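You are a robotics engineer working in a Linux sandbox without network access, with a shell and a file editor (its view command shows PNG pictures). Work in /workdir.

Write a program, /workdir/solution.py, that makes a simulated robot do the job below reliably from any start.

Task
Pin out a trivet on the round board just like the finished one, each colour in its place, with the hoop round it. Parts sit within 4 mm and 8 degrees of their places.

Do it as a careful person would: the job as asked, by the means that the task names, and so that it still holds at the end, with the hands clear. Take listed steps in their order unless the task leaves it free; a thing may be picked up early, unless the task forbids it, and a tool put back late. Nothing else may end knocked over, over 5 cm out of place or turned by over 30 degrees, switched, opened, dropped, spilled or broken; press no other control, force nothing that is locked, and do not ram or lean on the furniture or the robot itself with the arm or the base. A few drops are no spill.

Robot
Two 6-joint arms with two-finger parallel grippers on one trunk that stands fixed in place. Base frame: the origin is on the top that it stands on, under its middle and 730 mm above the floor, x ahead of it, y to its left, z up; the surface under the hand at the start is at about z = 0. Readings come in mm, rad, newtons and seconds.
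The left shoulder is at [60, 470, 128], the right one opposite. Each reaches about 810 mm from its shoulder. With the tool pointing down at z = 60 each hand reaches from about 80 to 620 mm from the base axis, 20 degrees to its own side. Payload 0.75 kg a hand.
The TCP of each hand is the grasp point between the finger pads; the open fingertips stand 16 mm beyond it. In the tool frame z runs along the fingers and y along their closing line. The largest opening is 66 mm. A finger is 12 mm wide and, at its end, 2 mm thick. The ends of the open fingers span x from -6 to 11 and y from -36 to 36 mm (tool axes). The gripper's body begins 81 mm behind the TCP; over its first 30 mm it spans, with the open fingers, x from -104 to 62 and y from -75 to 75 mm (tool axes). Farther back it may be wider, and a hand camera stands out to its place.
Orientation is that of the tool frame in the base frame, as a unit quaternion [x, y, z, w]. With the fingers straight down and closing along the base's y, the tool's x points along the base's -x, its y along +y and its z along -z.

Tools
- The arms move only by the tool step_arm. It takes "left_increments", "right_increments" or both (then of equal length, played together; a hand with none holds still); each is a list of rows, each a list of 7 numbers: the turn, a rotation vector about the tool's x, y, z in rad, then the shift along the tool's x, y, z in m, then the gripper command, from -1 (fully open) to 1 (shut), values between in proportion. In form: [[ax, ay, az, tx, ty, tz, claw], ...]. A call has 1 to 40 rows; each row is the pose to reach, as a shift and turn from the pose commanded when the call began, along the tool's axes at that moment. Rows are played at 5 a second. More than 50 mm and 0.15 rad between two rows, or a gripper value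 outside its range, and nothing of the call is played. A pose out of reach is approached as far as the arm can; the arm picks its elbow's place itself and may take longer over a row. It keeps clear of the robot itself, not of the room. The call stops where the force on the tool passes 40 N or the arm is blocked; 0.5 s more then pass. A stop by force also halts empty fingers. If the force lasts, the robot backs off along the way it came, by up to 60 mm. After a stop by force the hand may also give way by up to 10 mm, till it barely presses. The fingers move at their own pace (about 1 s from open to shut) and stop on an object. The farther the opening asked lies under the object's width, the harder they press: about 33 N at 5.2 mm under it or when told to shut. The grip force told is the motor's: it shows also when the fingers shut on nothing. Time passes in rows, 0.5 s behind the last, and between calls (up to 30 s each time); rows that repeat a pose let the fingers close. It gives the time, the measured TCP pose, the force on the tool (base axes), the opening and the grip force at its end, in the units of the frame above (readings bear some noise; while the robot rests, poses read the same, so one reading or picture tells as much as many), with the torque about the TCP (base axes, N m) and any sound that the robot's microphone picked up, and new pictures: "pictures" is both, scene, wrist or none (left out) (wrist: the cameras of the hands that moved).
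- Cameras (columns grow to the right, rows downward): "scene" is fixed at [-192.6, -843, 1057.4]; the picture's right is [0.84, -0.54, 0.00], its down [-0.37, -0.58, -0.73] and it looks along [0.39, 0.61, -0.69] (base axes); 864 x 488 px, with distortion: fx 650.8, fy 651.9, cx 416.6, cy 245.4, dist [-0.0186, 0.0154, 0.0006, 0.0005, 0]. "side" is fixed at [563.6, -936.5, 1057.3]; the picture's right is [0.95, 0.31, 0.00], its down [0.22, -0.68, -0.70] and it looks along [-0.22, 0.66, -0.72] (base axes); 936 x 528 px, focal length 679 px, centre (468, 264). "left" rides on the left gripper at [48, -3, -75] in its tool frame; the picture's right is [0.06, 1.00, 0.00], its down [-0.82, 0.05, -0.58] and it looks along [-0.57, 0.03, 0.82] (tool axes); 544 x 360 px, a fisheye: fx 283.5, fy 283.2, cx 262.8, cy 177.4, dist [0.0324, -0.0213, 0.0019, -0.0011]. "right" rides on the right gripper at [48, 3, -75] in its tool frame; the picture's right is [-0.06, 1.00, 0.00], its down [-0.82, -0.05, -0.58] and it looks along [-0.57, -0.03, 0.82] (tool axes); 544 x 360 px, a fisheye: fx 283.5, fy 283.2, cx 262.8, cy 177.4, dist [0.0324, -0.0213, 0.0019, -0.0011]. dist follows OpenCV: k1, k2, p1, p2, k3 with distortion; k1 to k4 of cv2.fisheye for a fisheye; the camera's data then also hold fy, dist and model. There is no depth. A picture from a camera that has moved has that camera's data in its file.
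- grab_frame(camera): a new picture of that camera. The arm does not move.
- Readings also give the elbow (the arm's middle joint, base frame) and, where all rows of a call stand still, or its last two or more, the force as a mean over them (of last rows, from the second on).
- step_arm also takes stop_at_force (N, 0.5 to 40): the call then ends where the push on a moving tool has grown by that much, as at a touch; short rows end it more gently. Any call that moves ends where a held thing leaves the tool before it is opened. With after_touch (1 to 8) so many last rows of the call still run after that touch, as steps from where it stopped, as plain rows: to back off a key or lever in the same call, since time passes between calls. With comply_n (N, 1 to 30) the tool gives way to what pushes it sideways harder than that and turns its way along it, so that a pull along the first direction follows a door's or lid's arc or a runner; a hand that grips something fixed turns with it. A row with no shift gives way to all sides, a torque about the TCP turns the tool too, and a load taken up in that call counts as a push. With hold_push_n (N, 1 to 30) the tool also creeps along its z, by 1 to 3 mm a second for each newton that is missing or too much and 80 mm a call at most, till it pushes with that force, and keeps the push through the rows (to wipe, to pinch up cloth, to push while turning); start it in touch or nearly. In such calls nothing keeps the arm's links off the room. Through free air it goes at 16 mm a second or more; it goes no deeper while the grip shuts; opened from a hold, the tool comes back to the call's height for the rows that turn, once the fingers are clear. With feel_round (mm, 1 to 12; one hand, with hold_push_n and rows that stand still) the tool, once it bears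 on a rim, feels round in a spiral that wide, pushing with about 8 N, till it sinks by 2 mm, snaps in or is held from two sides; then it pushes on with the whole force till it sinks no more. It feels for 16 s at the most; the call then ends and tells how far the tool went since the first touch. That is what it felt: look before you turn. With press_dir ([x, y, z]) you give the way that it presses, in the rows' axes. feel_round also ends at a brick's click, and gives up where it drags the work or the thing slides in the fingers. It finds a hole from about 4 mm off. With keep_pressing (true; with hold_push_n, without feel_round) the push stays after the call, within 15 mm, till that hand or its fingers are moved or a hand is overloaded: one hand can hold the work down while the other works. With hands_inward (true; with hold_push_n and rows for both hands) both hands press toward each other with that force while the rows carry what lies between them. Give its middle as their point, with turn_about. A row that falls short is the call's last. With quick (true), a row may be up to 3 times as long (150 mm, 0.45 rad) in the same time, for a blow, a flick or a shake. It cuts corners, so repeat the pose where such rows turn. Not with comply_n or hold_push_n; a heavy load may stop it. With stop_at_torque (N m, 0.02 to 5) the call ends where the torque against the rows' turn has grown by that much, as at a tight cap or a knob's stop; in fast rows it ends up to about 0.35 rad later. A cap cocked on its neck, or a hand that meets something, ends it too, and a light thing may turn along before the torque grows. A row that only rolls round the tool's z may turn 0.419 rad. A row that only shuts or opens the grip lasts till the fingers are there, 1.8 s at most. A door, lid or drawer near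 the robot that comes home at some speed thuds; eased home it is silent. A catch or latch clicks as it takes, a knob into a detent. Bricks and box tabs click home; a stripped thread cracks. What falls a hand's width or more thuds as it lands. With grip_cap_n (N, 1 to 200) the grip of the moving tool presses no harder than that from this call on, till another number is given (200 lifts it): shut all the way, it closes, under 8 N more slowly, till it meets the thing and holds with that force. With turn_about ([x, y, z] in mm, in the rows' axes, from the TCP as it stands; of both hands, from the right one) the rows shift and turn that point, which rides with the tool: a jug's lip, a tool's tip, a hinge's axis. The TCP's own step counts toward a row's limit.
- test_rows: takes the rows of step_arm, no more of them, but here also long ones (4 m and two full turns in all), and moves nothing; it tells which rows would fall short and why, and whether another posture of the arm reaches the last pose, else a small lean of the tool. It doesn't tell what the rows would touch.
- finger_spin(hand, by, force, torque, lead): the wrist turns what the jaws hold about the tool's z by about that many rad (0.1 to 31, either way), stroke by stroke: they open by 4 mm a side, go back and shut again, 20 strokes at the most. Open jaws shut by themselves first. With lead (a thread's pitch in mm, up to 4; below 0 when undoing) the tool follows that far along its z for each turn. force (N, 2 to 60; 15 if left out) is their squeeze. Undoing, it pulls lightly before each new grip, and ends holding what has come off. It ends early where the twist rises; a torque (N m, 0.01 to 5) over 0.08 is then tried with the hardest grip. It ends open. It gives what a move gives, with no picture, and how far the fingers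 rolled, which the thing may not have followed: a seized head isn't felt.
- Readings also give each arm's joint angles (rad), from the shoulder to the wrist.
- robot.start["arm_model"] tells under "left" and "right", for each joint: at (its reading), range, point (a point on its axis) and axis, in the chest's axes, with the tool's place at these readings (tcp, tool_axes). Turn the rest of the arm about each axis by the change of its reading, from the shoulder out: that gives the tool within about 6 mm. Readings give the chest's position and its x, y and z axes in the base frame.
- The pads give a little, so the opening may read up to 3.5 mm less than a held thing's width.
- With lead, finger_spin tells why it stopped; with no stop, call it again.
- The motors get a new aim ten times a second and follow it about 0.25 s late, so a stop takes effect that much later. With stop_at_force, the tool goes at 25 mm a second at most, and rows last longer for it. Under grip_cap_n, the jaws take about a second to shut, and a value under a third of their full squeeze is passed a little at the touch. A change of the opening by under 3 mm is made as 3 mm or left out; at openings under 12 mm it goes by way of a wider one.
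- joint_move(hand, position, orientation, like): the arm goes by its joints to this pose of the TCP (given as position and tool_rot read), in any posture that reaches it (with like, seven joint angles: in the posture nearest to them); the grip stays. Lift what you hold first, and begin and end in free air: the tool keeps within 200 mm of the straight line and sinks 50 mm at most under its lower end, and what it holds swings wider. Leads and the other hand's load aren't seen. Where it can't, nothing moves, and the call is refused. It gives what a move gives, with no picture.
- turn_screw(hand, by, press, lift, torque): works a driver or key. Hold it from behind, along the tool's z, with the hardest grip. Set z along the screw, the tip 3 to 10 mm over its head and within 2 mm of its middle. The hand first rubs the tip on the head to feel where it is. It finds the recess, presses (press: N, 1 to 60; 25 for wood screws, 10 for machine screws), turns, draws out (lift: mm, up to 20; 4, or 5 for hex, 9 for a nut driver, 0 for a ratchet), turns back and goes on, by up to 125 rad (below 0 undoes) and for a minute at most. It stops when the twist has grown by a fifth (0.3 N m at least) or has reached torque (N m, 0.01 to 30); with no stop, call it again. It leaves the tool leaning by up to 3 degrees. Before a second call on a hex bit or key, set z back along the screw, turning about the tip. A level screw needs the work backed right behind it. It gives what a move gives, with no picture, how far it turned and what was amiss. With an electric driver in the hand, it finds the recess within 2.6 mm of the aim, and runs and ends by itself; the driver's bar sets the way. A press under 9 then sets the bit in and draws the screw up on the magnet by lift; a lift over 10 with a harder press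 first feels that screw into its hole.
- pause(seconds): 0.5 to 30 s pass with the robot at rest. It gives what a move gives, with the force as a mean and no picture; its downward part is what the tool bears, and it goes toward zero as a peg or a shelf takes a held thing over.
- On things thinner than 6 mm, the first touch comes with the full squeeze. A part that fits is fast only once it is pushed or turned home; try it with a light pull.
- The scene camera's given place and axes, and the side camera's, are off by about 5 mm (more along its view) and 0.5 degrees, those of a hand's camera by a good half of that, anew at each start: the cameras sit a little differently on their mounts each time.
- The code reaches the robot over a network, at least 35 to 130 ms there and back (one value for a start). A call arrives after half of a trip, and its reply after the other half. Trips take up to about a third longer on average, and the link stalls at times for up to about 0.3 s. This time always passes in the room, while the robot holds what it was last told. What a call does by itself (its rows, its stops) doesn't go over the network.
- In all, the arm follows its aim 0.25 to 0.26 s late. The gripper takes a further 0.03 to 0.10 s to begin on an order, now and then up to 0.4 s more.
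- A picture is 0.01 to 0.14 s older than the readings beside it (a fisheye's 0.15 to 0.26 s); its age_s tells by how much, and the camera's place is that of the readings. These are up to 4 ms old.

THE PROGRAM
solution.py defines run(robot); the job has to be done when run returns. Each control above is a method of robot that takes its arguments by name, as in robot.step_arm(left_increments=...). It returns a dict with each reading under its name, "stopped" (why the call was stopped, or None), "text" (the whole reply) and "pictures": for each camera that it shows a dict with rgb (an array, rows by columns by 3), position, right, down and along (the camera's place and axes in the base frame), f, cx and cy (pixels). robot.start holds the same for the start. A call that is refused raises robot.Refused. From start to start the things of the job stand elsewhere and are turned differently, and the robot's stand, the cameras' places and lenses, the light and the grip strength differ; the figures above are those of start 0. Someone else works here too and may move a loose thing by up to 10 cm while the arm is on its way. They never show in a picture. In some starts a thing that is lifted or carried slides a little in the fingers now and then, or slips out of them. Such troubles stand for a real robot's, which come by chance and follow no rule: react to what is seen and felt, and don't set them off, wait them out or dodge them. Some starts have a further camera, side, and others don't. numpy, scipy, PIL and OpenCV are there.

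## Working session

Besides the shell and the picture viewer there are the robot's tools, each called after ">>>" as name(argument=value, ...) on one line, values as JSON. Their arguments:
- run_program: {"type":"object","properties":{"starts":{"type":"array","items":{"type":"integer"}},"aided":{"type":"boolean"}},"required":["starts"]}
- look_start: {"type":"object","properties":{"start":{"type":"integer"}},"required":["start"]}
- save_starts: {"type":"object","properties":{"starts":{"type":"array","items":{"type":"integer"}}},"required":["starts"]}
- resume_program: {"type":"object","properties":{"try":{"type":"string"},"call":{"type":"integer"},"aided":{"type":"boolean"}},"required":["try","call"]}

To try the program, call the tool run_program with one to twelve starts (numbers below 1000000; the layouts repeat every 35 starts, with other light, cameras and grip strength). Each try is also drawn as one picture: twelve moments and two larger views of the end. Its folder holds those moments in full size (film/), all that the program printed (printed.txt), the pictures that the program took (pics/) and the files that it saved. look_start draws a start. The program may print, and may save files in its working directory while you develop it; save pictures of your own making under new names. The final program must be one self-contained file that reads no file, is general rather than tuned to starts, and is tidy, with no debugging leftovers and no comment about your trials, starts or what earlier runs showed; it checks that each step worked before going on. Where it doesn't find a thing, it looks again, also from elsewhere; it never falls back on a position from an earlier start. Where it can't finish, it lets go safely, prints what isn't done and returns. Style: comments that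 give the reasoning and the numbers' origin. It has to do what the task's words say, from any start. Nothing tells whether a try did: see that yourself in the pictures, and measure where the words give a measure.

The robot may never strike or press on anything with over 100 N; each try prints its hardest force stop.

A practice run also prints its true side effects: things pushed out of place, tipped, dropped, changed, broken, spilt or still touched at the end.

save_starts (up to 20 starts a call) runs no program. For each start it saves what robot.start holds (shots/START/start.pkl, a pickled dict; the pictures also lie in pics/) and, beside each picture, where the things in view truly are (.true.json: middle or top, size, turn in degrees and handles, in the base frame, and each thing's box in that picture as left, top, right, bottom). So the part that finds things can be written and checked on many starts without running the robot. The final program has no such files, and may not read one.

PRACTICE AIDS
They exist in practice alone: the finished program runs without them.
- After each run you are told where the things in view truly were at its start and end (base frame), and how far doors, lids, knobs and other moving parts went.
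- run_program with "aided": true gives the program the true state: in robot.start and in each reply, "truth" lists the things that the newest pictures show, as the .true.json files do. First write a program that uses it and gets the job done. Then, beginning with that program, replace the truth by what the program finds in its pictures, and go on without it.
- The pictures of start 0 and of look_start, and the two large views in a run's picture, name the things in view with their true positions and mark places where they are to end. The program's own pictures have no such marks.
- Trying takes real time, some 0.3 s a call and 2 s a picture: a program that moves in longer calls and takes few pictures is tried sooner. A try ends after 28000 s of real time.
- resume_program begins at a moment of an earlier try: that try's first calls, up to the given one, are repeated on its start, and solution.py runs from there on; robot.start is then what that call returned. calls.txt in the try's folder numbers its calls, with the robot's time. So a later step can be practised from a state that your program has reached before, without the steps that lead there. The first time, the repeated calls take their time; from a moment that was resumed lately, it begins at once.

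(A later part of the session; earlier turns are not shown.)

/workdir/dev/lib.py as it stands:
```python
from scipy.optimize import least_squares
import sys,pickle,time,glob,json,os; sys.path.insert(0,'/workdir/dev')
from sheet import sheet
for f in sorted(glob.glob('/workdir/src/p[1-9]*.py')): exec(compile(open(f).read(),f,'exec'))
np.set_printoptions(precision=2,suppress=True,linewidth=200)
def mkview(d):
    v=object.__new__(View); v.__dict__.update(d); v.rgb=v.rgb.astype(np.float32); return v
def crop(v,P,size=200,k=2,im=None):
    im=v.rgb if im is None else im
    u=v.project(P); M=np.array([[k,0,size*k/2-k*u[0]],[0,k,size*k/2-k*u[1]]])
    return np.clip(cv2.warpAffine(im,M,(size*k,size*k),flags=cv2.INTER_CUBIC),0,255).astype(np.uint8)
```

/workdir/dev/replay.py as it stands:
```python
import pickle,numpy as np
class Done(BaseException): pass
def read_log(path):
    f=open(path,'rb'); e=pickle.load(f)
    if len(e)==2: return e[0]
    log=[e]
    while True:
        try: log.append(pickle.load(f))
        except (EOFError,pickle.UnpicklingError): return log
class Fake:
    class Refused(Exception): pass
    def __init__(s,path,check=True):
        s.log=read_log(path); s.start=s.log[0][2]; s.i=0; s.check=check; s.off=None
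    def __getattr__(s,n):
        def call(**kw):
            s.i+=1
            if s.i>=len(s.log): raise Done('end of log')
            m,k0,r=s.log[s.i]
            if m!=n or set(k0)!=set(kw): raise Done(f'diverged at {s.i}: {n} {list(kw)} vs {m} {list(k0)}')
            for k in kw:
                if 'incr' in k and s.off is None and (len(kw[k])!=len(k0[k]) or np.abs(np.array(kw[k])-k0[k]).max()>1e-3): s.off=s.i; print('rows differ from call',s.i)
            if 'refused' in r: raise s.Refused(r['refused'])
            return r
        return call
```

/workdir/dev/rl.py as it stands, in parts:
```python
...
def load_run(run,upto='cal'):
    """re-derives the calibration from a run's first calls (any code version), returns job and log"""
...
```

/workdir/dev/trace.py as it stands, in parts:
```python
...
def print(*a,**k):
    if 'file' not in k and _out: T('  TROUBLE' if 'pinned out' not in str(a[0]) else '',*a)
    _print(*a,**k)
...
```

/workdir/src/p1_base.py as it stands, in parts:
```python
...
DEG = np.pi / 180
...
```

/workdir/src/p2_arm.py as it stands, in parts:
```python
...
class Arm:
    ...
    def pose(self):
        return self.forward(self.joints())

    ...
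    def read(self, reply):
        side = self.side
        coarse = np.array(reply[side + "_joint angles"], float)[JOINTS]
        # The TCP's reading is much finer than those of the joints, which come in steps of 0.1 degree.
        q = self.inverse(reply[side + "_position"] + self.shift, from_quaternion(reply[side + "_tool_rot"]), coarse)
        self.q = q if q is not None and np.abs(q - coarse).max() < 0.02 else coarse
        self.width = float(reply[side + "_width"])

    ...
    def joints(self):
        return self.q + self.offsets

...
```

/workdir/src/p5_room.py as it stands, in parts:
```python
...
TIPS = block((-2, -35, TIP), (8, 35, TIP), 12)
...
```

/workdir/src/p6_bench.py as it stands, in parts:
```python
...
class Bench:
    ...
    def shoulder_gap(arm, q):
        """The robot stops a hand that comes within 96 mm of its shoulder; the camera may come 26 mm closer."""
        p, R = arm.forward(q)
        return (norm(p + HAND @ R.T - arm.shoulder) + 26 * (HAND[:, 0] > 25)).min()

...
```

>>> run_program(starts=[647,682,653,688,631,660,661,656,663,639,640,655], aided=true)

```text
start 647: the program ran to its end; ended at 978 s after 361 calls; force stops 0; side effects: none; picture: runs/016_start647/film.png
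truly, at the start (base frame, mm): striped rosette middle [448.0, 344.0, 25.0], turned 90.0 degrees; cream rosette middle [272.0, 344.0, 25.0], turned 90.0 degrees; red rosette middle [272.0, 256.0, 25.0], turned 90.0 degrees; black rosette middle [360.0, 388.0, 25.0], turned 90.0 degrees; cream rosette middle [448.0, 256.0, 25.0], turned 90.0 degrees; red rosette middle [360.0, 300.0, 25.0], turned 90.0 degrees; black rosette middle [360.0, 212.0, 25.0], turned 90.0 degrees; green bead middle [265.0, -409.0, 8.0], turned -139.0 degrees; cream bead middle [171.0, -279.0, 8.0], turned 83.0 degrees; green bead middle [171.0, 31.0, 8.0], turned 100.0 degrees; cream bead middle [377.0, -76.0, 8.0], turned -82.0 degrees; green bead middle [250.0, -85.0, 10.0], turned -131.0 degrees; cream bead middle [206.0, -12.0, 8.0], turned 83.0 degrees; striped border hoop middle [454.0, -324.0, 8.0], turned -111.0 degrees; narrow openwork band middle [390.0, -720.0, 15.0], turned -90.0 degrees; black lantern band middle [215.0, -715.0, 15.0], turned -90.0 degrees
truly, at the end (base frame, mm): striped rosette middle [329.0, 40.0, 21.0], turned 52.0 degrees; cream rosette middle [330.0, -17.0, 21.0], turned 64.0 degrees; red rosette middle [281.0, 68.0, 21.0], turned 68.0 degrees; black rosette middle [280.0, 11.0, 21.0], turned 40.0 degrees; cream rosette middle [330.0, 97.0, 21.0], turned 79.0 degrees; red rosette middle [380.0, 11.0, 21.0], turned 38.0 degrees; black rosette middle [380.0, 68.0, 21.0], turned 83.0 degrees; green bead middle [368.0, -25.0, 26.0], turned -107.0 degrees; cream bead middle [292.0, -25.0, 26.0], turned 81.0 degrees; green bead middle [368.0, 105.0, 26.0], turned 116.0 degrees; cream bead middle [405.0, 40.0, 26.0], turned -124.0 degrees; green bead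 middle [255.0, 40.0, 26.0], turned -62.0 degrees; cream bead middle [292.0, 106.0, 26.0], turned 70.0 degrees; striped border hoop middle [330.0, 40.0, 26.0], turned -108.0 degrees; black lantern band middle [215.0, -715.0, 15.0], turned -90.0 degrees; narrow openwork band middle [390.0, -720.0, 15.0], turned -90.0 degrees
The trivet is pinned out, with the hoop round it.

start 682: the program ran to its end; ended at 968 s after 396 calls; force stops 0; side effects: none; picture: runs/016_start682/film.png
truly, at the start (base frame, mm): striped rosette middle [448.0, 344.0, 25.0], turned 90.0 degrees; cream rosette middle [272.0, 344.0, 25.0], turned 90.0 degrees; red rosette middle [272.0, 256.0, 25.0], turned 90.0 degrees; black rosette middle [360.0, 388.0, 25.0], turned 90.0 degrees; cream rosette middle [448.0, 256.0, 25.0], turned 90.0 degrees; red rosette middle [360.0, 300.0, 25.0], turned 90.0 degrees; black rosette middle [360.0, 212.0, 25.0], turned 90.0 degrees; green bead middle [265.0, -409.0, 8.0], turned -139.0 degrees; cream bead middle [171.0, -279.0, 8.0], turned 83.0 degrees; green bead middle [171.0, 31.0, 8.0], turned 100.0 degrees; cream bead middle [377.0, -76.0, 8.0], turned -82.0 degrees; green bead middle [250.0, -85.0, 10.0], turned -131.0 degrees; cream bead middle [206.0, -12.0, 8.0], turned 83.0 degrees; striped border hoop middle [454.0, -324.0, 8.0], turned -111.0 degrees; narrow openwork band middle [390.0, -720.0, 15.0], turned -90.0 degrees; black lantern band middle [215.0, -715.0, 15.0], turned -90.0 degrees
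truly, at the end (base frame, mm): striped rosette middle [330.0, 40.0, 21.0], turned 55.0 degrees; cream rosette middle [330.0, -17.0, 21.0], turned 72.0 degrees; red rosette middle [281.0, 68.0, 21.0], turned 66.0 degrees; black rosette middle [280.0, 11.0, 21.0], turned 40.0 degrees; cream rosette middle [330.0, 97.0, 21.0], turned 80.0 degrees; red rosette middle [380.0, 11.0, 21.0], turned 43.0 degrees; black rosette middle [380.0, 69.0, 21.0], turned 83.0 degrees; green bead middle [368.0, -26.0, 26.0], turned -111.0 degrees; cream bead middle [292.0, -25.0, 26.0], turned 83.0 degrees; green bead middle [368.0, 105.0, 26.0], turned 110.0 degrees; cream bead middle [405.0, 40.0, 26.0], turned -123.0 degrees; green bead middle [254.0, 40.0, 26.0], turned -132.0 degrees; cream bead middle [292.0, 105.0, 26.0], turned 140.0 degrees; striped border hoop middle [330.0, 40.0, 26.0], turned -107.0 degrees; black lantern band middle [215.0, -715.0, 15.0], turned -90.0 degrees; narrow openwork band middle [390.0, -720.0, 15.0], turned -90.0 degrees
The trivet is pinned out, with the hoop round it.

start 653: the program ran to its end; ended at 1055 s after 392 calls; force stops 0; side effects: none; picture: runs/016_start653/film.png
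truly, at the start (base frame, mm): striped rosette middle [398.0, 344.0, 25.0], turned 90.0 degrees; cream rosette middle [222.0, 344.0, 25.0], turned 90.0 degrees; red rosette middle [222.0, 256.0, 25.0], turned 90.0 degrees; black rosette middle [310.0, 388.0, 25.0], turned 90.0 degrees; cream rosette middle [398.0, 256.0, 25.0], turned 90.0 degrees; red rosette middle [310.0, 300.0, 25.0], turned 90.0 degrees; black rosette middle [310.0, 212.0, 25.0], turned 90.0 degrees; green bead middle [229.0, -412.0, 8.0], turned -96.0 degrees; cream bead middle [268.0, -323.0, 8.0], turned -108.0 degrees; green bead middle [292.0, -84.0, 8.0], turned -65.0 degrees; cream bead middle [254.0, -133.0, 8.0], turned 126.0 degrees; green bead middle [136.0, -311.0, 8.0], turned -61.0 degrees; cream bead middle [179.0, -371.0, 10.0], turned 136.0 degrees; striped border hoop middle [485.0, -252.0, 8.0], turned 167.0 degrees; finished trivet middle [552.0, 58.0, 114.0], turned -81.0 degrees
truly, at the end (base frame, mm): striped rosette middle [280.0, 40.0, 21.0], turned 50.0 degrees; cream rosette middle [280.0, -17.0, 21.0], turned 87.0 degrees; red rosette middle [230.0, 68.0, 21.0], turned 76.0 degrees; black rosette middle [231.0, 11.0, 21.0], turned 41.0 degrees; cream rosette middle [280.0, 98.0, 21.0], turned 78.0 degrees; red rosette middle [329.0, 11.0, 21.0], turned 63.0 degrees; black rosette middle [329.0, 69.0, 21.0], turned 84.0 degrees; green bead middle [318.0, -25.0, 26.0], turned -64.0 degrees; cream bead middle [242.0, 105.0, 26.0], turned -76.0 degrees; green bead middle [318.0, 106.0, 26.0], turned -25.0 degrees; cream bead middle [355.0, 40.0, 26.0], turned 116.0 degrees; green bead middle [205.0, 41.0, 26.0], turned -51.0 degrees; cream bead middle [242.0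, -25.0, 26.0], turned 138.0 degrees; striped border hoop middle [281.0, 39.0, 26.0], turned -122.0 degrees; black lantern band middle [165.0, -715.0, 15.0], turned -90.0 degrees; narrow openwork band middle [340.0, -720.0, 15.0], turned -90.0 degrees
Trying again for the green bead: the green bead is no longer where it was.
The trivet is pinned out, with the hoop round it.

start 688: the program ran to its end; ended at 935 s after 364 calls; force stops 0; side effects: none; picture: runs/016_start688/film.png
truly, at the start (base frame, mm): striped rosette middle [398.0, 344.0, 25.0], turned 90.0 degrees; cream rosette middle [222.0, 344.0, 25.0], turned 90.0 degrees; red rosette middle [222.0, 256.0, 25.0], turned 90.0 degrees; black rosette middle [310.0, 388.0, 25.0], turned 90.0 degrees; cream rosette middle [398.0, 256.0, 25.0], turned 90.0 degrees; red rosette middle [310.0, 300.0, 25.0], turned 90.0 degrees; black rosette middle [310.0, 212.0, 25.0], turned 90.0 degrees; green bead middle [229.0, -412.0, 8.0], turned -96.0 degrees; cream bead middle [268.0, -323.0, 8.0], turned -108.0 degrees; green bead middle [292.0, -84.0, 8.0], turned -65.0 degrees; cream bead middle [254.0, -133.0, 8.0], turned 126.0 degrees; green bead middle [136.0, -311.0, 8.0], turned -61.0 degrees; cream bead middle [179.0, -371.0, 10.0], turned 136.0 degrees; striped border hoop middle [485.0, -252.0, 8.0], turned 167.0 degrees; finished trivet middle [552.0, 58.0, 114.0], turned -81.0 degrees
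truly, at the end (base frame, mm): striped rosette middle [280.0, 40.0, 21.0], turned 45.0 degrees; cream rosette middle [280.0, -18.0, 21.0], turned 86.0 degrees; red rosette middle [230.0, 69.0, 21.0], turned 80.0 degrees; black rosette middle [231.0, 12.0, 21.0], turned 33.0 degrees; cream rosette middle [280.0, 97.0, 21.0], turned 71.0 degrees; red rosette middle [330.0, 11.0, 21.0], turned 65.0 degrees; black rosette middle [330.0, 68.0, 21.0], turned 81.0 degrees; green bead middle [318.0, -26.0, 26.0], turned -69.0 degrees; cream bead middle [242.0, 106.0, 26.0], turned -56.0 degrees; green bead middle [318.0, 106.0, 26.0], turned -104.0 degrees; cream bead middle [356.0, 40.0, 26.0], turned 129.0 degrees; green bead middle [205.0, 40.0, 26.0], turned -48.0 degrees; cream bead middle [243.0, -25.0, 26.0], turned 140.0 degrees; striped border hoop middle [280.0, 40.0, 26.0], turned -125.0 degrees; black lantern band middle [165.0, -715.0, 15.0], turned -90.0 degrees; narrow openwork band middle [340.0, -720.0, 15.0], turned -90.0 degrees
The trivet is pinned out, with the hoop round it.

start 631: the program ran to its end; ended at 2631 s after 721 calls; force stops 16, the hardest at 47 N; side effects: none; picture: runs/016_start631/film.png
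truly, at the start (base frame, mm): striped rosette middle [398.0, 344.0, 25.0], turned 90.0 degrees; cream rosette middle [222.0, 344.0, 25.0], turned 90.0 degrees; red rosette middle [222.0, 256.0, 25.0], turned 90.0 degrees; black rosette middle [310.0, 388.0, 25.0], turned 90.0 degrees; cream rosette middle [398.0, 256.0, 25.0], turned 90.0 degrees; red rosette middle [310.0, 300.0, 25.0], turned 90.0 degrees; black rosette middle [310.0, 212.0, 25.0], turned 90.0 degrees; green bead middle [403.0, -1.0, 8.0], turned -21.0 degrees; cream bead middle [92.0, -291.0, 8.0], turned -75.0 degrees; green bead middle [63.0, 96.0, 8.0], turned 24.0 degrees; cream bead middle [89.0, -144.0, 8.0], turned 151.0 degrees; green bead middle [58.0, -339.0, 8.0], turned 76.0 degrees; cream bead middle [170.0, -69.0, 8.0], turned 31.0 degrees; striped border hoop middle [399.0, -262.0, 8.0], turned 15.0 degrees; narrow openwork band middle [340.0, -720.0, 15.0], turned -90.0 degrees; black lantern band middle [165.0, -715.0, 15.0], turned -90.0 degrees
truly, at the end (base frame, mm): striped rosette middle [280.0, 41.0, 21.0], turned 49.0 degrees; cream rosette middle [280.0, -17.0, 21.0], turned 88.0 degrees; red rosette middle [230.0, 68.0, 21.0], turned 65.0 degrees; black rosette middle [230.0, 11.0, 21.0], turned 43.0 degrees; cream rosette middle [280.0, 97.0, 21.0], turned 67.0 degrees; red rosette middle [330.0, 11.0, 21.0], turned 50.0 degrees; black rosette middle [330.0, 68.0, 21.0], turned 76.0 degrees; green bead middle [318.0, 105.0, 26.0], turned -38.0 degrees; cream bead middle [242.0, -25.0, 26.0], turned -94.0 degrees; green bead middle [204.0, 40.0, 26.0], turned -45.0 degrees; cream bead middle [243.0, 105.0, 26.0], turned 120.0 degrees; green bead middle [317.0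, -25.0, 26.0], turned 140.0 degrees; cream bead middle [355.0, 40.0, 26.0], turned 51.0 degrees; striped border hoop middle [280.0, 38.0, 26.0], turned 83.0 degrees; black lantern band middle [165.0, -715.0, 15.0], turned -90.0 degrees; narrow openwork band middle [340.0, -720.0, 15.0], turned -90.0 degrees
 was stopped: it fell short.
Trying again for the green bead: the right arm was stopped: stopped in row 3 (right hand): the force on the tool passed its limit at 42 N (the readings are from after the stop); the commanded pose is now the measured one.
Trying again for the striped hoop: the striped hoop is no longer where it was.
Trying again for the green bead: the right arm was stopped: it fell short.
Trying again for the green bead: the right arm was stopped: stopped in row 34 (right hand): the arm was blocked (arm near the robot's body); the commanded pose is now the measured one.
Trying again for the green bead: the right arm was stopped: it fell short.
Trying again for the green bead: the right arm was stopped: stopped in row 3 (right hand): the force on the tool passed its limit at 44 N (the readings are from after the stop); the commanded pose is now the measured one.
Trying again for the green bead: the right arm was stopped: it fell short.
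Trying again for the green bead: the right arm was stopped: stopped in row 3 (right hand): the force on the tool passed its limit at 41 N (the readings are from after the stop); the commanded pose is now the measured one.
Trying again for the green bead: the right arm was stopped: it fell short.
Trying again for the green bead: the right arm was stopped: stopped in row 3 (right hand): the force on the tool passed its limit at 43 N (the readings are from after the stop); the commanded pose is now the measured one.
Trying again for the green bead: the right arm was stopped: it fell short.
Trying again for the green bead: the right arm was stopped: it fell short.
Trying again for the green bead: the right arm was stopped: it fell short.
Trying again for the green bead: the right arm was stopped: it fell short.
Trying again for the green bead: the right arm was stopped: it fell short.
Trying again for the green bead: the right arm was stopped: stopped in row 3 (right hand): the force on the tool passed its limit at 42 N (the readings are from after the stop); the commanded pose is now the measured one.
Trying again for the green bead: the right arm was stopped: it fell short.
Trying again for the green bead: the right arm was stopped: it fell short.
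Trying again for the green bead: the right arm was stopped: stopped in row 3 (right hand): the force on the tool passed its limit at 42 N (the readings are from after the stop); the commanded pose is now the measured one.
The trivet is pinned out, with the hoop round it.

start 660: the program ran to its end; ended at 1025 s after 381 calls; force stops 0; side effects: none; picture: runs/016_start660/film.png
truly, at the start (base frame, mm): striped rosette middle [398.0, 344.0, 25.0], turned 90.0 degrees; cream rosette middle [222.0, 344.0, 25.0], turned 90.0 degrees; red rosette middle [222.0, 256.0, 25.0], turned 91.0 degrees; black rosette middle [311.0, 388.0, 25.0], turned 90.0 degrees; cream rosette middle [398.0, 256.0, 25.0], turned 90.0 degrees; red rosette middle [310.0, 300.0, 25.0], turned 90.0 degrees; black rosette middle [310.0, 212.0, 25.0], turned 90.0 degrees; green bead middle [277.0, -136.0, 8.0], turned -68.0 degrees; cream bead middle [96.0, 41.0, 8.0], turned 71.0 degrees; green bead middle [307.0, -368.0, 8.0], turned 49.0 degrees; cream bead middle [130.0, -361.0, 8.0], turned 74.0 degrees; green bead middle [351.0, -76.0, 8.0], turned 67.0 degrees; cream bead middle [116.0, -267.0, 8.0], turned -5.0 degrees; striped border hoop middle [457.0, -305.0, 8.0], turned 164.0 degrees; finished trivet middle [495.0, 4.0, 114.0], turned -82.0 degrees
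truly, at the end (base frame, mm): striped rosette middle [280.0, 40.0, 21.0], turned 45.0 degrees; cream rosette middle [280.0, -17.0, 21.0], turned 80.0 degrees; red rosette middle [231.0, 68.0, 21.0], turned 82.0 degrees; black rosette middle [230.0, 11.0, 21.0], turned 41.0 degrees; cream rosette middle [280.0, 97.0, 21.0], turned 66.0 degrees; red rosette middle [330.0, 11.0, 21.0], turned 41.0 degrees; black rosette middle [329.0, 69.0, 21.0], turned 97.0 degrees; green bead middle [204.0, 39.0, 26.0], turned -52.0 degrees; cream bead middle [356.0, 40.0, 26.0], turned -120.0 degrees; green bead middle [318.0, -25.0, 26.0], turned 104.0 degrees; cream bead middle [242.0, -25.0, 26.0], turned -46.0 degrees; green bead middle [318.0, 105.0, 26.0], turned 64.0 degrees; cream bead middle [242.0, 105.0, 26.0], turned 29.0 degrees; striped border hoop middle [279.0, 40.0, 26.0], turned -133.0 degrees; black lantern band middle [165.0, -715.0, 15.0], turned -90.0 degrees; narrow openwork band middle [340.0, -720.0, 15.0], turned -90.0 degrees
Trying again for the cream bead: the cream bead is no longer where it was.
Trying again for the cream bead: the right arm was stopped: it fell short.
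Trying again for the cream bead: the right arm was stopped: it fell short.
Trying again for the cream bead: the right arm was stopped: it fell short.
The trivet is pinned out, with the hoop round it.

start 661: the program ran to its end; ended at 880 s after 358 calls; force stops 0; side effects: none; picture: runs/016_start661/film.png
truly, at the start (base frame, mm): striped rosette middle [348.0, 344.0, 25.0], turned 90.0 degrees; cream rosette middle [172.0, 344.0, 25.0], turned 90.0 degrees; red rosette middle [172.0, 256.0, 25.0], turned 90.0 degrees; black rosette middle [260.0, 388.0, 25.0], turned 90.0 degrees; cream rosette middle [348.0, 256.0, 25.0], turned 90.0 degrees; red rosette middle [260.0, 300.0, 25.0], turned 90.0 degrees; black rosette middle [260.0, 212.0, 25.0], turned 90.0 degrees; green bead middle [75.0, 140.0, 8.0], turned -94.0 degrees; cream bead middle [-14.0, -275.0, 8.0], turned 40.0 degrees; green bead middle [283.0, -165.0, 8.0], turned 105.0 degrees; cream bead middle [303.0, -50.0, 8.0], turned 17.0 degrees; green bead middle [108.0, -68.0, 8.0], turned -79.0 degrees; cream bead middle [1.0, -207.0, 8.0], turned 108.0 degrees; striped border hoop middle [436.0, -264.0, 8.0], turned -9.0 degrees; finished trivet middle [493.0, 62.0, 114.0], turned -85.0 degrees
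truly, at the end (base frame, mm): striped rosette middle [230.0, 40.0, 21.0], turned 48.0 degrees; cream rosette middle [230.0, -17.0, 21.0], turned 85.0 degrees; red rosette middle [180.0, 69.0, 21.0], turned 78.0 degrees; black rosette middle [181.0, 11.0, 21.0], turned 38.0 degrees; cream rosette middle [230.0, 97.0, 21.0], turned 51.0 degrees; red rosette middle [280.0, 11.0, 21.0], turned 61.0 degrees; black rosette middle [279.0, 69.0, 21.0], turned 84.0 degrees; green bead middle [267.0, 105.0, 26.0], turned -71.0 degrees; cream bead middle [193.0, -25.0, 26.0], turned 12.0 degrees; green bead middle [268.0, -25.0, 26.0], turned 119.0 degrees; cream bead middle [306.0, 40.0, 26.0], turned -53.0 degrees; green bead middle [154.0, 39.0, 26.0], turned -83.0 degrees; cream bead middle [193.0, 105.0, 26.0], turned 89.0 degrees; striped border hoop middle [230.0, 40.0, 26.0], turned 21.0 degrees; narrow openwork band middle [290.0, -720.0, 15.0], turned -90.0 degrees; black lantern band middle [115.0, -715.0, 15.0], turned -90.0 degrees
The trivet is pinned out, with the hoop round it.

start 656: the program ran to its end; ended at 980 s after 362 calls; force stops 0; side effects: none; picture: runs/016_start656/film.png
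truly, at the start (base frame, mm): striped rosette middle [398.0, 344.0, 25.0], turned 90.0 degrees; cream rosette middle [222.0, 344.0, 25.0], turned 90.0 degrees; red rosette middle [222.0, 256.0, 25.0], turned 90.0 degrees; black rosette middle [310.0, 388.0, 25.0], turned 90.0 degrees; cream rosette middle [398.0, 256.0, 25.0], turned 90.0 degrees; red rosette middle [310.0, 300.0, 25.0], turned 90.0 degrees; black rosette middle [310.0, 212.0, 25.0], turned 90.0 degrees; green bead middle [370.0, -101.0, 8.0], turned -138.0 degrees; cream bead middle [175.0, -49.0, 8.0], turned 69.0 degrees; green bead middle [149.0, 74.0, 8.0], turned 90.0 degrees; cream bead middle [429.0, -5.0, 8.0], turned -93.0 degrees; green bead middle [92.0, -18.0, 8.0], turned 110.0 degrees; cream bead middle [179.0, -409.0, 8.0], turned -156.0 degrees; striped border hoop middle [464.0, -247.0, 8.0], turned -168.0 degrees; finished trivet middle [569.0, 88.0, 114.0], turned -89.0 degrees
truly, at the end (base frame, mm): striped rosette middle [281.0, 40.0, 21.0], turned 46.0 degrees; cream rosette middle [280.0, -18.0, 21.0], turned 82.0 degrees; red rosette middle [231.0, 68.0, 21.0], turned 65.0 degrees; black rosette middle [230.0, 11.0, 21.0], turned 39.0 degrees; cream rosette middle [280.0, 97.0, 21.0], turned 74.0 degrees; red rosette middle [330.0, 11.0, 21.0], turned 46.0 degrees; black rosette middle [329.0, 69.0, 21.0], turned 83.0 degrees; green bead middle [318.0, -25.0, 26.0], turned -121.0 degrees; cream bead middle [243.0, 106.0, 26.0], turned 34.0 degrees; green bead middle [318.0, 105.0, 26.0], turned 111.0 degrees; cream bead middle [356.0, 40.0, 26.0], turned -65.0 degrees; green bead middle [205.0, 40.0, 26.0], turned 12.0 degrees; cream bead middle [242.0, -25.0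, 26.0], turned -75.0 degrees; striped border hoop middle [279.0, 39.0, 26.0], turned -94.0 degrees; black lantern band middle [165.0, -715.0, 15.0], turned -90.0 degrees; narrow openwork band middle [340.0, -720.0, 15.0], turned -90.0 degrees
Trying again for the cream bead: the cream bead is no longer where it was.
The trivet is pinned out, with the hoop round it.

start 663: the program ran to its end; ended at 880 s after 346 calls; force stops 0; side effects: none; picture: runs/016_start663/film.png
truly, at the start (base frame, mm): striped rosette middle [448.0, 344.0, 25.0], turned 90.0 degrees; cream rosette middle [272.0, 344.0, 25.0], turned 90.0 degrees; red rosette middle [272.0, 256.0, 25.0], turned 90.0 degrees; black rosette middle [360.0, 388.0, 25.0], turned 90.0 degrees; cream rosette middle [448.0, 256.0, 25.0], turned 90.0 degrees; red rosette middle [360.0, 300.0, 25.0], turned 90.0 degrees; black rosette middle [360.0, 212.0, 25.0], turned 90.0 degrees; green bead middle [199.0, -346.0, 8.0], turned -132.0 degrees; cream bead middle [361.0, -348.0, 8.0], turned -129.0 degrees; green bead middle [441.0, -60.0, 8.0], turned 9.0 degrees; cream bead middle [184.0, -105.0, 8.0], turned -133.0 degrees; green bead middle [258.0, -177.0, 18.0], turned 7.0 degrees; cream bead middle [97.0, -190.0, 8.0], turned -29.0 degrees; striped border hoop middle [539.0, -267.0, 8.0], turned -34.0 degrees; finished trivet middle [634.0, 30.0, 114.0], turned -83.0 degrees
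truly, at the end (base frame, mm): striped rosette middle [330.0, 40.0, 21.0], turned 54.0 degrees; cream rosette middle [330.0, -17.0, 21.0], turned 80.0 degrees; red rosette middle [280.0, 69.0, 21.0], turned 63.0 degrees; black rosette middle [281.0, 11.0, 21.0], turned 43.0 degrees; cream rosette middle [330.0, 98.0, 21.0], turned 73.0 degrees; red rosette middle [380.0, 12.0, 21.0], turned 41.0 degrees; black rosette middle [379.0, 69.0, 21.0], turned 75.0 degrees; green bead middle [368.0, -25.0, 26.0], turned -123.0 degrees; cream bead middle [292.0, -25.0, 26.0], turned -97.0 degrees; green bead middle [367.0, 105.0, 26.0], turned 14.0 degrees; cream bead middle [405.0, 40.0, 26.0], turned -102.0 degrees; green bead middle [255.0, 40.0, 26.0], turned 18.0 degrees; cream bead middle [292.0, 105.0, 26.0], turned -45.0 degrees; striped border hoop middle [331.0, 42.0, 26.0], turned -26.0 degrees; black lantern band middle [215.0, -715.0, 15.0], turned -90.0 degrees; narrow openwork band middle [390.0, -720.0, 15.0], turned -90.0 degrees
The trivet is pinned out, with the hoop round it.

start 639: the program ran to its end; ended at 1009 s after 376 calls; force stops 0; side effects: none; picture: runs/016_start639/film.png
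truly, at the start (base frame, mm): striped rosette middle [348.0, 344.0, 25.0], turned 90.0 degrees; cream rosette middle [172.0, 344.0, 25.0], turned 90.0 degrees; red rosette middle [172.0, 256.0, 25.0], turned 90.0 degrees; black rosette middle [260.0, 388.0, 25.0], turned 90.0 degrees; cream rosette middle [348.0, 256.0, 25.0], turned 90.0 degrees; red rosette middle [260.0, 300.0, 25.0], turned 88.0 degrees; black rosette middle [260.0, 212.0, 25.0], turned 90.0 degrees; green bead middle [345.0, 74.0, 8.0], turned -31.0 degrees; cream bead middle [110.0, 84.0, 8.0], turned 62.0 degrees; green bead middle [96.0, -213.0, 8.0], turned 135.0 degrees; cream bead middle [9.0, -307.0, 8.0], turned 149.0 degrees; green bead middle [112.0, 38.0, 8.0], turned 138.0 degrees; cream bead middle [435.0, -320.0, 8.0], turned -48.0 degrees; striped border hoop middle [291.0, -227.0, 8.0], turned 92.0 degrees; finished trivet middle [515.0, 2.0, 114.0], turned -90.0 degrees
truly, at the end (base frame, mm): striped rosette middle [231.0, 41.0, 21.0], turned 40.0 degrees; cream rosette middle [230.0, -17.0, 21.0], turned 115.0 degrees; red rosette middle [181.0, 69.0, 21.0], turned 83.0 degrees; black rosette middle [180.0, 12.0, 21.0], turned 30.0 degrees; cream rosette middle [230.0, 97.0, 21.0], turned 83.0 degrees; red rosette middle [280.0, 12.0, 21.0], turned 52.0 degrees; black rosette middle [280.0, 68.0, 21.0], turned 80.0 degrees; green bead middle [268.0, 105.0, 26.0], turned -118.0 degrees; cream bead middle [306.0, 40.0, 26.0], turned -9.0 degrees; green bead middle [268.0, -25.0, 26.0], turned 119.0 degrees; cream bead middle [192.0, 106.0, 26.0], turned -5.0 degrees; green bead middle [154.0, 40.0, 26.0], turned 63.0 degrees; cream bead middle [192.0, -25.0, 26.0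], turned -1.0 degrees; striped border hoop middle [229.0, 39.0, 26.0], turned 117.0 degrees; narrow openwork band middle [290.0, -720.0, 15.0], turned -90.0 degrees; black lantern band middle [115.0, -715.0, 15.0], turned -90.0 degrees
Trying again for the black rosette: the left arm was stopped: stopped in row 30 (left hand): the held thing left the tool; the commanded pose is now the measured one.
Trying again for the green bead: the green bead does not show in the fingers.
The trivet is pinned out, with the hoop round it.

start 640: the program ran to its end; ended at 926 s after 358 calls; force stops 0; side effects: none; picture: runs/016_start640/film.png
truly, at the start (base frame, mm): striped rosette middle [398.0, 344.0, 25.0], turned 90.0 degrees; cream rosette middle [222.0, 344.0, 25.0], turned 90.0 degrees; red rosette middle [222.0, 256.0, 25.0], turned 90.0 degrees; black rosette middle [310.0, 388.0, 25.0], turned 90.0 degrees; cream rosette middle [398.0, 256.0, 25.0], turned 90.0 degrees; red rosette middle [310.0, 300.0, 25.0], turned 90.0 degrees; black rosette middle [310.0, 212.0, 25.0], turned 90.0 degrees; green bead middle [42.0, -168.0, 8.0], turned -174.0 degrees; cream bead middle [112.0, -137.0, 8.0], turned 103.0 degrees; green bead middle [139.0, -362.0, 8.0], turned 60.0 degrees; cream bead middle [392.0, -362.0, 8.0], turned -62.0 degrees; green bead middle [194.0, -123.0, 18.0], turned 174.0 degrees; cream bead middle [128.0, -318.0, 8.0], turned -66.0 degrees; striped border hoop middle [339.0, -175.0, 8.0], turned 87.0 degrees; finished trivet middle [585.0, 33.0, 114.0], turned -80.0 degrees
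truly, at the end (base frame, mm): striped rosette middle [280.0, 40.0, 21.0], turned 49.0 degrees; cream rosette middle [280.0, -17.0, 21.0], turned 82.0 degrees; red rosette middle [231.0, 68.0, 21.0], turned 70.0 degrees; black rosette middle [230.0, 11.0, 21.0], turned 34.0 degrees; cream rosette middle [280.0, 97.0, 21.0], turned 73.0 degrees; red rosette middle [330.0, 11.0, 21.0], turned 47.0 degrees; black rosette middle [330.0, 68.0, 21.0], turned 78.0 degrees; green bead middle [205.0, 40.0, 26.0], turned -162.0 degrees; cream bead middle [355.0, 40.0, 26.0], turned 77.0 degrees; green bead middle [318.0, -25.0, 26.0], turned 128.0 degrees; cream bead middle [243.0, -25.0, 26.0], turned -14.0 degrees; green bead middle [318.0, 105.0, 26.0], turned -128.0 degrees; cream bead middle [243.0, 105.0, 26.0], turned 172.0 degrees; striped border hoop middle [280.0, 39.0, 26.0], turned 136.0 degrees; black lantern band middle [165.0, -715.0, 15.0], turned -90.0 degrees; narrow openwork band middle [340.0, -720.0, 15.0], turned -90.0 degrees
Trying again for the green bead: the right arm was stopped: it fell short.
Trying again for the green bead: the right arm was stopped: it fell short.
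The trivet is pinned out, with the hoop round it.

start 655: the program ran to its end; ended at 969 s after 367 calls; force stops 1, the hardest at 40 N; side effects: none; picture: runs/016_start655/film.png
truly, at the start (base frame, mm): striped rosette middle [348.0, 344.0, 25.0], turned 90.0 degrees; cream rosette middle [172.0, 344.0, 25.0], turned 90.0 degrees; red rosette middle [172.0, 256.0, 25.0], turned 90.0 degrees; black rosette middle [260.0, 388.0, 25.0], turned 90.0 degrees; cream rosette middle [348.0, 256.0, 25.0], turned 90.0 degrees; red rosette middle [260.0, 300.0, 25.0], turned 90.0 degrees; black rosette middle [260.0, 212.0, 25.0], turned 90.0 degrees; green bead middle [129.0, -46.0, 8.0], turned -44.0 degrees; cream bead middle [-35.0, -329.0, 8.0], turned -37.0 degrees; green bead middle [93.0, 46.0, 8.0], turned -58.0 degrees; cream bead middle [-19.0, -215.0, 8.0], turned 74.0 degrees; green bead middle [79.0, -37.0, 8.0], turned 109.0 degrees; cream bead middle [53.0, -205.0, 8.0], turned -125.0 degrees; striped border hoop middle [332.0, -306.0, 8.0], turned 36.0 degrees; narrow openwork band middle [290.0, -720.0, 15.0], turned -90.0 degrees; black lantern band middle [115.0, -715.0, 15.0], turned -90.0 degrees
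truly, at the end (base frame, mm): striped rosette middle [230.0, 40.0, 21.0], turned 42.0 degrees; cream rosette middle [229.0, -17.0, 21.0], turned 114.0 degrees; red rosette middle [181.0, 69.0, 21.0], turned 82.0 degrees; black rosette middle [181.0, 12.0, 21.0], turned 34.0 degrees; cream rosette middle [231.0, 97.0, 21.0], turned 86.0 degrees; red rosette middle [280.0, 12.0, 21.0], turned 60.0 degrees; black rosette middle [280.0, 68.0, 21.0], turned 75.0 degrees; green bead middle [155.0, 40.0, 26.0], turned 14.0 degrees; cream bead middle [193.0, -25.0, 26.0], turned -96.0 degrees; green bead middle [268.0, 106.0, 26.0], turned -122.0 degrees; cream bead middle [193.0, 105.0, 26.0], turned 72.0 degrees; green bead middle [268.0, -25.0, 26.0], turned -79.0 degrees; cream bead middle [305.0, 40.0, 26.0], turned -180.0 degrees; striped border hoop middle [231.0, 41.0, 26.0], turned 42.0 degrees; narrow openwork band middle [290.0, -720.0, 15.0], turned -90.0 degrees; black lantern band middle [115.0, -715.0, 15.0], turned -90.0 degrees
Trying again for the striped hoop: the striped hoop is no longer where it was.
Trying again for the striped hoop: the right arm was stopped: stopped in row 3 (right hand): the force on the tool passed its limit at 40 N (the readings are from after the stop); the commanded pose is now the measured one.
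The trivet is pinned out, with the hoop round it.
```

```bash
cd /workdir && for r in 631 660 640 655; do echo == $r; grep -B3 -E "STOP|fell short" runs/016_start$r/trace.txt | grep -v -E "notice|^--" | cut -c1-230 | head -22; done
```

```text
== 631
 293    785   inspect [  64.5 -338.9   12.3] -> green bead [  61.9 -340.     7.9] t0 m0.94 [true green [58.0, -339.0, 8.0] t0]
 293    785   grasp right hold [ 3.  0. 11.] tilt -12 turn 4 direct
 294    793    STOP None [('right hand out of reach, approached as far as the arm can', "row 30 (row 30: the arm would meet the robot's body; short by 4.0 mm and 0.0 rad)")]
 294    793   TROUBLE Trying again for the green bead: the right arm was stopped: it fell short.
 298    814   inspect [  61.9 -340.     7.9] -> green bead [  62.3 -339.8    8. ] t0 m0.95 [true green [58.0, -339.0, 8.0] t0]
 298    814   grasp right hold [ 3.  0. 11.] tilt -12 turn -3 direct
 299    824    STOP None [('right hand out of reach, approached as far as the arm can', "row 33 (row 33: the arm would meet the robot's body; short by 8.0 mm and 0.0 rad)")]
 299    824   TROUBLE Trying again for the green bead: the right arm was stopped: it fell short.
 303    845   inspect [  62.3 -339.8    8. ] -> green bead [  62.  -340.1    7.9] t0 m0.96 [true green [58.0, -339.0, 8.0] t0]
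 303    845   grasp right hold [ 3.  0. 11.] tilt -12 turn 3 direct
 304    854    STOP None [('right hand out of reach, approached as far as the arm can', "row 32 (row 32: the arm would meet the robot's body; short by 12.0 mm and 0.0 rad)")]
 304    854   TROUBLE Trying again for the green bead: the right arm was stopped: it fell short.
 308    875   inspect [  62.  -340.1    7.9] -> green bead [  61.8 -340.     7.9] t0 m0.96 [true green [58.0, -339.0, 8.0] t0]
 308    875   grasp right hold [ 3.  0. 11.] tilt -42 turn -5 INDIRECT
 311    889    settle True 1 [-0.7 -0.8 -0.3]
 315    895    STOP stopped in row 3 (right hand): the force on the tool passed its limit at 43 N (the readings are from after the stop); the commanded pose is now the measured one []
 319    915   inspect [  61.8 -340.     7.9] -> green bead [  62.5 -339.9    7.9] t0 m0.94 [true green [58.0, -339.0, 8.0] t0]
 319    915   grasp right hold [ 3.  0. 11.] tilt -12 turn -2 direct
 320    924    STOP None [('right hand out of reach, approached as far as the arm can', "row 33 (row 33: the arm would meet the robot's body; short by 6.0 mm and 0.0 rad)")]
 320    924   TROUBLE Trying again for the green bead: the right arm was stopped: it fell short.
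 324    945   inspect [  62.5 -339.9    7.9] -> green bead [  62.1 -340.3    8. ] t0 m0.95 [true green [58.0, -339.0, 8.0] t0]
 324    945   grasp right hold [ 3.  0. 11.] tilt -42 turn -2 INDIRECT
== 660
 293    774   inspect [ 137.  -359.8   10.6] -> cream bead [ 134.1 -360.7    7.5] t0 m0.86 [true cream [130.0, -361.0, 8.0] t0]
 293    774   grasp right hold [ 3.  0. 11.] tilt -12 turn -4 direct
 294    783    STOP None [('right hand out of reach, approached as far as the arm can', "row 36 (row 36: the arm would meet the robot's body; short by 9.0 mm and 0.0 rad)")]
 294    783   TROUBLE Trying again for the cream bead: the right arm was stopped: it fell short.
 299    810    settle True 0 [-0.5  0.2  1.6]
 301    813    settle True 1 [0.6 0.5 0. ]
 302    815    load [ 5.2  0.5 11.1] [-15.3   0.4] m0.98 sw0.6 w17.3 new at [ 134.  -360.6    8.1] t4 [true cream [129.0, -361.0, 8.0] t2]
 303    817    STOP None [('right hand out of reach, approached as far as the arm can', "row 7 (row 7: the arm would meet the robot's body; short by 3.0 mm and 0.035 rad)")]
 303    817   TROUBLE Trying again for the cream bead: the right arm was stopped: it fell short.
 305    821    STOP None [('right hand out of reach, approached as far as the arm can', "row 5 (row 5: the arm would meet the robot's body; short by 4.0 mm and 0.052 rad)")]
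 305    821   TROUBLE Trying again for the cream bead: the right arm was stopped: it fell short.
== 640
 299    753    settle True 0 [-0.9  0.7  3.5]
 302    757    settle True 2 [0.  0.3 0. ]
 303    760    load [ 2.6  0.  11. ] [-15.3   0.5] m0.92 sw-0.0 w17.6 new at [ 139.4 -362.7    7.2] t2 [true green [139.0, -363.0, 8.0] t0]
 304    762    STOP None [('right hand out of reach, approached as far as the arm can', "row 7 (row 7: the arm would meet the robot's body; short by 3.0 mm and 0.035 rad)")]
 304    762   TROUBLE Trying again for the green bead: the right arm was stopped: it fell short.
 306    765    STOP None [('right hand out of reach, approached as far as the arm can', "row 2 (row 2: the arm would meet the robot's body; short by 5.0 mm and 0.035 rad)")]
 306    765   TROUBLE Trying again for the green bead: the right arm was stopped: it fell short.
== 655
 336    897   inspect [ 323.6 -308.8    7.9] -> striped hoop [ 351.3 -380.9   10.5] t4 m0.47 [true striped [359.0, -376.0, 8.0] t0]
 336    897   grasp right hold [ 3.  89.5 14. ] tilt 0 turn -36 direct
 338    906    settle True 1 [ 0.4 -0.4  0.4]
 342    912    STOP stopped in row 3 (right hand): the force on the tool passed its limit at 40 N (the readings are from after the stop); the commanded pose is now the measured one []
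```

```bash
cd /workdir && cat > dev/n3.py <<'E'
exec(open('dev/rl.py').read())
run,side,a0,a1=sys.argv[1],sys.argv[2],int(sys.argv[3]),int(sys.argv[4])
j=load_run(run); a=j.A[side]
for i in range(a0,a1):
    n,kw,r=j.log[i]
    if n!='step_arm' or side+'_increments' not in kw: print(i,n); continue
    a.read(r); rows=np.array(kw[side+'_increments']); p,R=a.pose()
    print(i,len(rows),'row',(rows[-1,:3]/DEG).round(1),(rows[-1,3:6]*1000).round(1),round(rows[-1,6],2),'q',(a.q/DEG).round(1),'p',p.round(1),f'tipz {(p+TIPS@R.T)[:,2].min():.1f} sg {j.shoulder_gap(a,a.joints()):.0f} w{a.width}','F',r[side+'_contact_force'],'STOP' if r['stopped'] else '')
E
python dev/n3.py 016_start631 right 308 318; python dev/n3.py 016_start655 right 336 345; sed -n '/^ 32[0-9] /,/^ 35[0-9] /p' runs/016_start655/trace.txt | cut -c1-200 | head -40; grep -E "STOP stopped" runs/016_start631/trace.txt | cut -c1-120
```

```text
308 33 row [   3.4  -27.8 -122.2] [ -7.6 -26.5   9.7] -1.0 q [  62.7  -17.9  141.7   10.1   74.9 -150. ] p [  98.5 -313.3   79.8] tipz 61.9 sg 112 w66.0 F [-1.5, 0.4, 0.5] 
309 40 row [-13.5  29.1 133.8] [-37.5 -14.   14.6] 0.09 q [ 87.5  -6.9 136.2   2.9  85.7   9.6] p [  51.2 -324.    78.8] tipz 63.6 sg 142 w29.9 F [-0.5, 0.8, 5.5] 
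310 7 row [ 2.1  0.8 -5.9] [-20.7  -9.4  36. ] 0.09 q [ 86.1  -0.2 139.5   0.3  76.5   2.4] p [  63.7 -329.    37.7] tipz 23.0 sg 150 w29.9 F [0.5, 1.7, 4.0] 
311 3 row [-0.4 -0.3  0.5] [ 1.8 -1.7 -0.2] 0.09 q [ 85.7  -0.3 140.1   0.4  76.4   2.4] p [  64.2 -332.2   37.1] tipz 22.4 sg 148 w29.9 F [0.1, 5.2, -2.2] 
312 7 row [0.1 6.8 0.3] [-17.   0.  14.] 0.09 q [ 85.1   9.2 137.1   0.4  76.5   2.6] p [  65.8 -329.6   16.9] tipz 3.4 sg 162 w29.9 F [-0.5, -5.7, 8.5] 
313 3 row [ 0.3  0.8 -0.3] [-1.5  1.1  2.2] 0.09 q [ 85.1   9.9 136.7   0.3  77.1   2.5] p [  65.9 -329.4   16.7] tipz 3.4 sg 163 w29.9 F [2.1, -4.2, 21.7] 
314 3 row [ 0.3  0.8 -0.2] [-1.6  0.9  2. ] 0.09 q [ 85.1  10.4 136.4   0.3  77.5   2.7] p [  66.  -329.3   16.5] tipz 3.4 sg 164 w29.9 F [3.7, -2.8, 29.8] 
315 3 row [ 0.3  0.8 -0.3] [-1.3  0.9  2.2] 0.09 q [ 85.1  10.9 136.1   0.3  78.    2.6] p [  65.8 -329.3   16.5] tipz 3.4 sg 164 w29.9 F [1.4, 5.7, 2.9] STOP
316 26 row [-33.6 -33.1  78.8] [ 222.1 -202.6  -56.1] -1.0 q [  0.  -30.7 121.2  -1.1  92.    1. ] p [ 257.3 -470.1  216.8] tipz 200.6 sg 215 w65.8 F [1.7, 0.1, -5.7] 
317 joint_move
336 10 row [-1.1 30.8  0. ] [-109.9   -4.    13.7] -1.0 q [ 31.4  13.4  77.5  -1.  111.5  -2.8] p [ 354.3 -296.   220. ] tipz 204.6 sg 361 w66.1 F [-8.1, -5.8, -4.9] 
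337 19 row [-11.  -26.9  49.4] [  48.6 -131.9  210.2] 0.33 q [ -1.2  -7.1 137.    4.   44.5  12.1] p [ 323.1 -467.4   41.8] tipz 23.1 sg 218 w21.8 F [1.5, -0.1, 5.2] 
338 7 row [0.2 0.5 0.5] [-8.9 -0.   4.6] 0.33 q [ -1.4  -4.8 135.8   3.8  44.3  12.3] p [ 328.1 -469.2   35.9] tipz 17.5 sg 225 w21.8 F [-7.3, 0.7, 0.0] 
339 7 row [ 1.1  4.  -0.3] [ 1.6  0.9 21.6] 0.33 q [ -1.2   0.6 134.2   4.   44.4  12.6] p [ 329.3 -467.6   16.7] tipz -1.0 sg 233 w21.8 F [-9.9, 0.4, 8.5] 
340 4 row [0.2 0.6 0.6] [-0.2 -2.8  3.3] 0.33 q [ -1.2   0.9 133.9   3.9  44.8  13. ] p [ 329.5 -467.7   16.4] tipz -1.1 sg 234 w21.8 F [-13.0, 2.6, 15.8] 
341 4 row [0.1 0.5 0.3] [-0.4 -1.3  2.8] 0.33 q [ -1.3   1.3 133.5   3.9  45.3  13.1] p [ 329.7 -468.    16.1] tipz -1.4 sg 235 w21.8 F [-17.5, 2.8, 26.0] 
342 3 row [0.1 0.4 0.2] [-0.3 -1.1  2.5] 0.33 q [ -1.5   1.4 133.3   4.3  45.8  12.9] p [ 330.  -467.9   16.6] tipz -1.1 sg 236 w21.8 F [1.0, -0.3, 6.7] STOP
343 14 row [  3.2  -4.4 -19.9] [  70.6  -13.  -208.2] -1.0 q [  1.  -31.2 120.5  -0.7  87.3  -1.4] p [ 258.5 -470.1  219.4] tipz 203.3 sg 216 w65.5 F [1.4, -0.7, -5.2] 
344 joint_move
 321    844    load [ 2.1  0.1 14.5] [-29.2   0.3] m0.94 sw0.5 w17.7 same at [260.1 -26.9  49.8] t2 [true green [268.0, -25.0, 51.0] t4]
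 321    844    shift [-0.2  0.1 -0.4]
 321    844    settle True 0 [ 0.2 -0.   1. ]
 323    849    settle True 0 [-0.5 -0.2 -1.1]
 324    849    load [ 2.  -0.1 14.2] [-34.4  -0.7] m0.95 sw0.5 w17.7 new at [259.2 -27.3  32.5] t5 [true green [267.0, -26.0, 33.0] t5]
 324    849   insert True
 327    858    shows green bead [0.4 0.4 0.3] t2 m0.92 s1.00 green [true green [268.0, -25.0, 26.0] t0]
 327    858 DONE green bead [true green [268.0, -25.0, 26.0] t0]
 328    860    shows striped rosette [0.  0.5 0.3] t2 m0.50 s1.00 striped [true striped [230.0, 40.0, 21.0] t0]
 328    860    shows black rosette [ 0.6 -0.5  0.1] t2 m0.76 s1.00 black [true black [280.0, 68.0, 21.0] t0]
 328    860    shows cream rosette [0.7 0.9 0.7] t2 m0.78 s1.00 cream [true cream [231.0, 97.0, 21.0] t0]
 328    860    shows red rosette [ 0.4 -0.   0.1] t1 m0.74 s0.76 red [true red [181.0, 69.0, 21.0] t0]
 328    860    shows black rosette [0.3 0.  0.2] t1 m0.75 s1.00 black [true black [181.0, 12.0, 21.0] t0]
 328    860    shows cream rosette [-0.6  0.7 -0.2] t0 m0.77 s1.00 cream [true cream [229.0, -17.0, 21.0] t0]
 328    860    shows red rosette [0.6 0.7 0.9] t1 m0.86 s1.00 red [true red [280.0, 12.0, 21.0] t0]
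 328    860    shows cream bead [0.1 0.2 0.4] t1 m0.88 s1.00 cream [true cream [305.0, 40.0, 26.0] t0]
 328    860    shows green bead [0.3 0.2 0.5] t1 m0.80 s1.00 green [true green [268.0, 106.0, 26.0] t0]
 328    860    NOSHOW cream bead [ 0.2 -0.2  0. ] t4 m0.51 s1.00 None [true cream [193.0, 105.0, 26.0] t0]
 328    860    shows green bead [-0.3  0.3  0.2] t3 m0.84 s1.00 green [true green [155.0, 40.0, 26.0] t0]
 328    860    shows cream bead [0.5 0.1 0.1] t3 m0.90 s1.00 cream [true cream [193.0, -25.0, 26.0] t0]
 328    860    shows green bead [0.7 0.5 0.4] t6 m0.96 s1.00 green [true green [268.0, -25.0, 26.0] t0]
 330    874    shows cream bead [ 0.2 -0.2  0.1] t1 m0.93 s1.00 cream [true cream [193.0, 105.0, 26.0] t0]
 330    874 FILL striped hoop [222.6  37.7  25.5]
 332    883    notice sH[323,-309,8]0.84
 333    886    notice sH[323,-309,8]0.85
 333    886   inspect [ 324.6 -309.2    7.5] -> striped hoop [ 323.6 -308.8    7.9] t0 m0.84 [true striped [332.0, -306.0, 8.0] t0]
 333    886   grasp right hold [ 3.  89.5 14. ] tilt 0 turn -14 direct
 334    890   TROUBLE Trying again for the striped hoop: the striped hoop is no longer where it was.
 335    894    notice sH[351,-379,8]0.86
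 336    897    notice sH[351,-379,9]0.86
 336    897   inspect [ 323.6 -308.8    7.9] -> striped hoop [ 351.3 -380.9   10.5] t4 m0.47 [true striped [359.0, -376.0, 8.0] t0]
 336    897   grasp right hold [ 3.  89.5 14. ] tilt 0 turn -36 direct
 338    906    settle True 1 [ 0.4 -0.4  0.4]
 342    912    STOP stopped in row 3 (right hand): the force on the tool passed its limit at 40 N (the readings are from after the stop); the commanded pose is now the measured one []
 342    912   TROUBLE Trying again for the striped hoop: the right arm was stopped: stopped in row 3 (right hand): the force on the tool passed its limit at 40 N (the readings are from after the stop)
 345    918    notice sH[350,-379,7]0.86
 346    921    notice sH[350,-379,8]0.84
 346    921   inspect [ 350.5 -379.1    8.9] -> striped hoop [ 350.4 -378.7    7.9] t0 m0.85 [true striped [359.0, -376.0, 8.0] t0]
 346    921   grasp right hold [ 3.  89.5 14. ] tilt 0 turn 31 direct
 348    927    settle True 1 [-0.4  0.7 -0.9]
 315    895    STOP stopped in row 3 (right hand): the force on the tool passed its limit at 43 N (the readings are from
 331    965    STOP stopped in row 3 (right hand): the force on the tool passed its limit at 41 N (the readings are from
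 353   1066    STOP stopped in row 3 (right hand): the force on the tool passed its limit at 43 N (the readings are from
 373   1184    STOP stopped in row 34 (right hand): the arm was blocked (arm near the robot's body); the commanded pose 
 391   1259    STOP stopped in row 3 (right hand): the force on the tool passed its limit at 43 N (the readings are from
 408   1329    STOP stopped in row 3 (right hand): the force on the tool passed its limit at 43 N (the readings are from
 425   1400    STOP stopped in row 3 (right hand): the force on the tool passed its limit at 42 N (the readings are from
 442   1470    STOP stopped in row 2 (right hand): the force on the tool passed its limit at 41 N (the readings are from
 474   1632    STOP stopped in row 3 (right hand): the force on the tool passed its limit at 42 N (the readings are from
 491   1703    STOP stopped in row 3 (right hand): the force on the tool passed its limit at 46 N (the readings are from
 506   1772    STOP stopped in row 3 (right hand): the force on the tool passed its limit at 47 N (the readings are from
 522   1842    STOP stopped in row 3 (right hand): the force on the tool passed its limit at 42 N (the readings are from
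 584   2033    STOP stopped in row 34 (right hand): the arm was blocked (arm near the robot's body); the commanded pose 
 601   2104    STOP stopped in row 3 (right hand): the force on the tool passed its limit at 44 N (the readings are from
 616   2173    STOP stopped in row 3 (right hand): the force on the tool passed its limit at 41 N (the readings are from
 633   2243    STOP stopped in row 3 (right hand): the force on the tool passed its limit at 43 N (the readings are from
 671   2440    STOP stopped in row 3 (right hand): the force on the tool passed its limit at 42 N (the readings are from
 693   2542    STOP stopped in row 3 (right hand): the force on the tool passed its limit at 42 N (the readings are from
```

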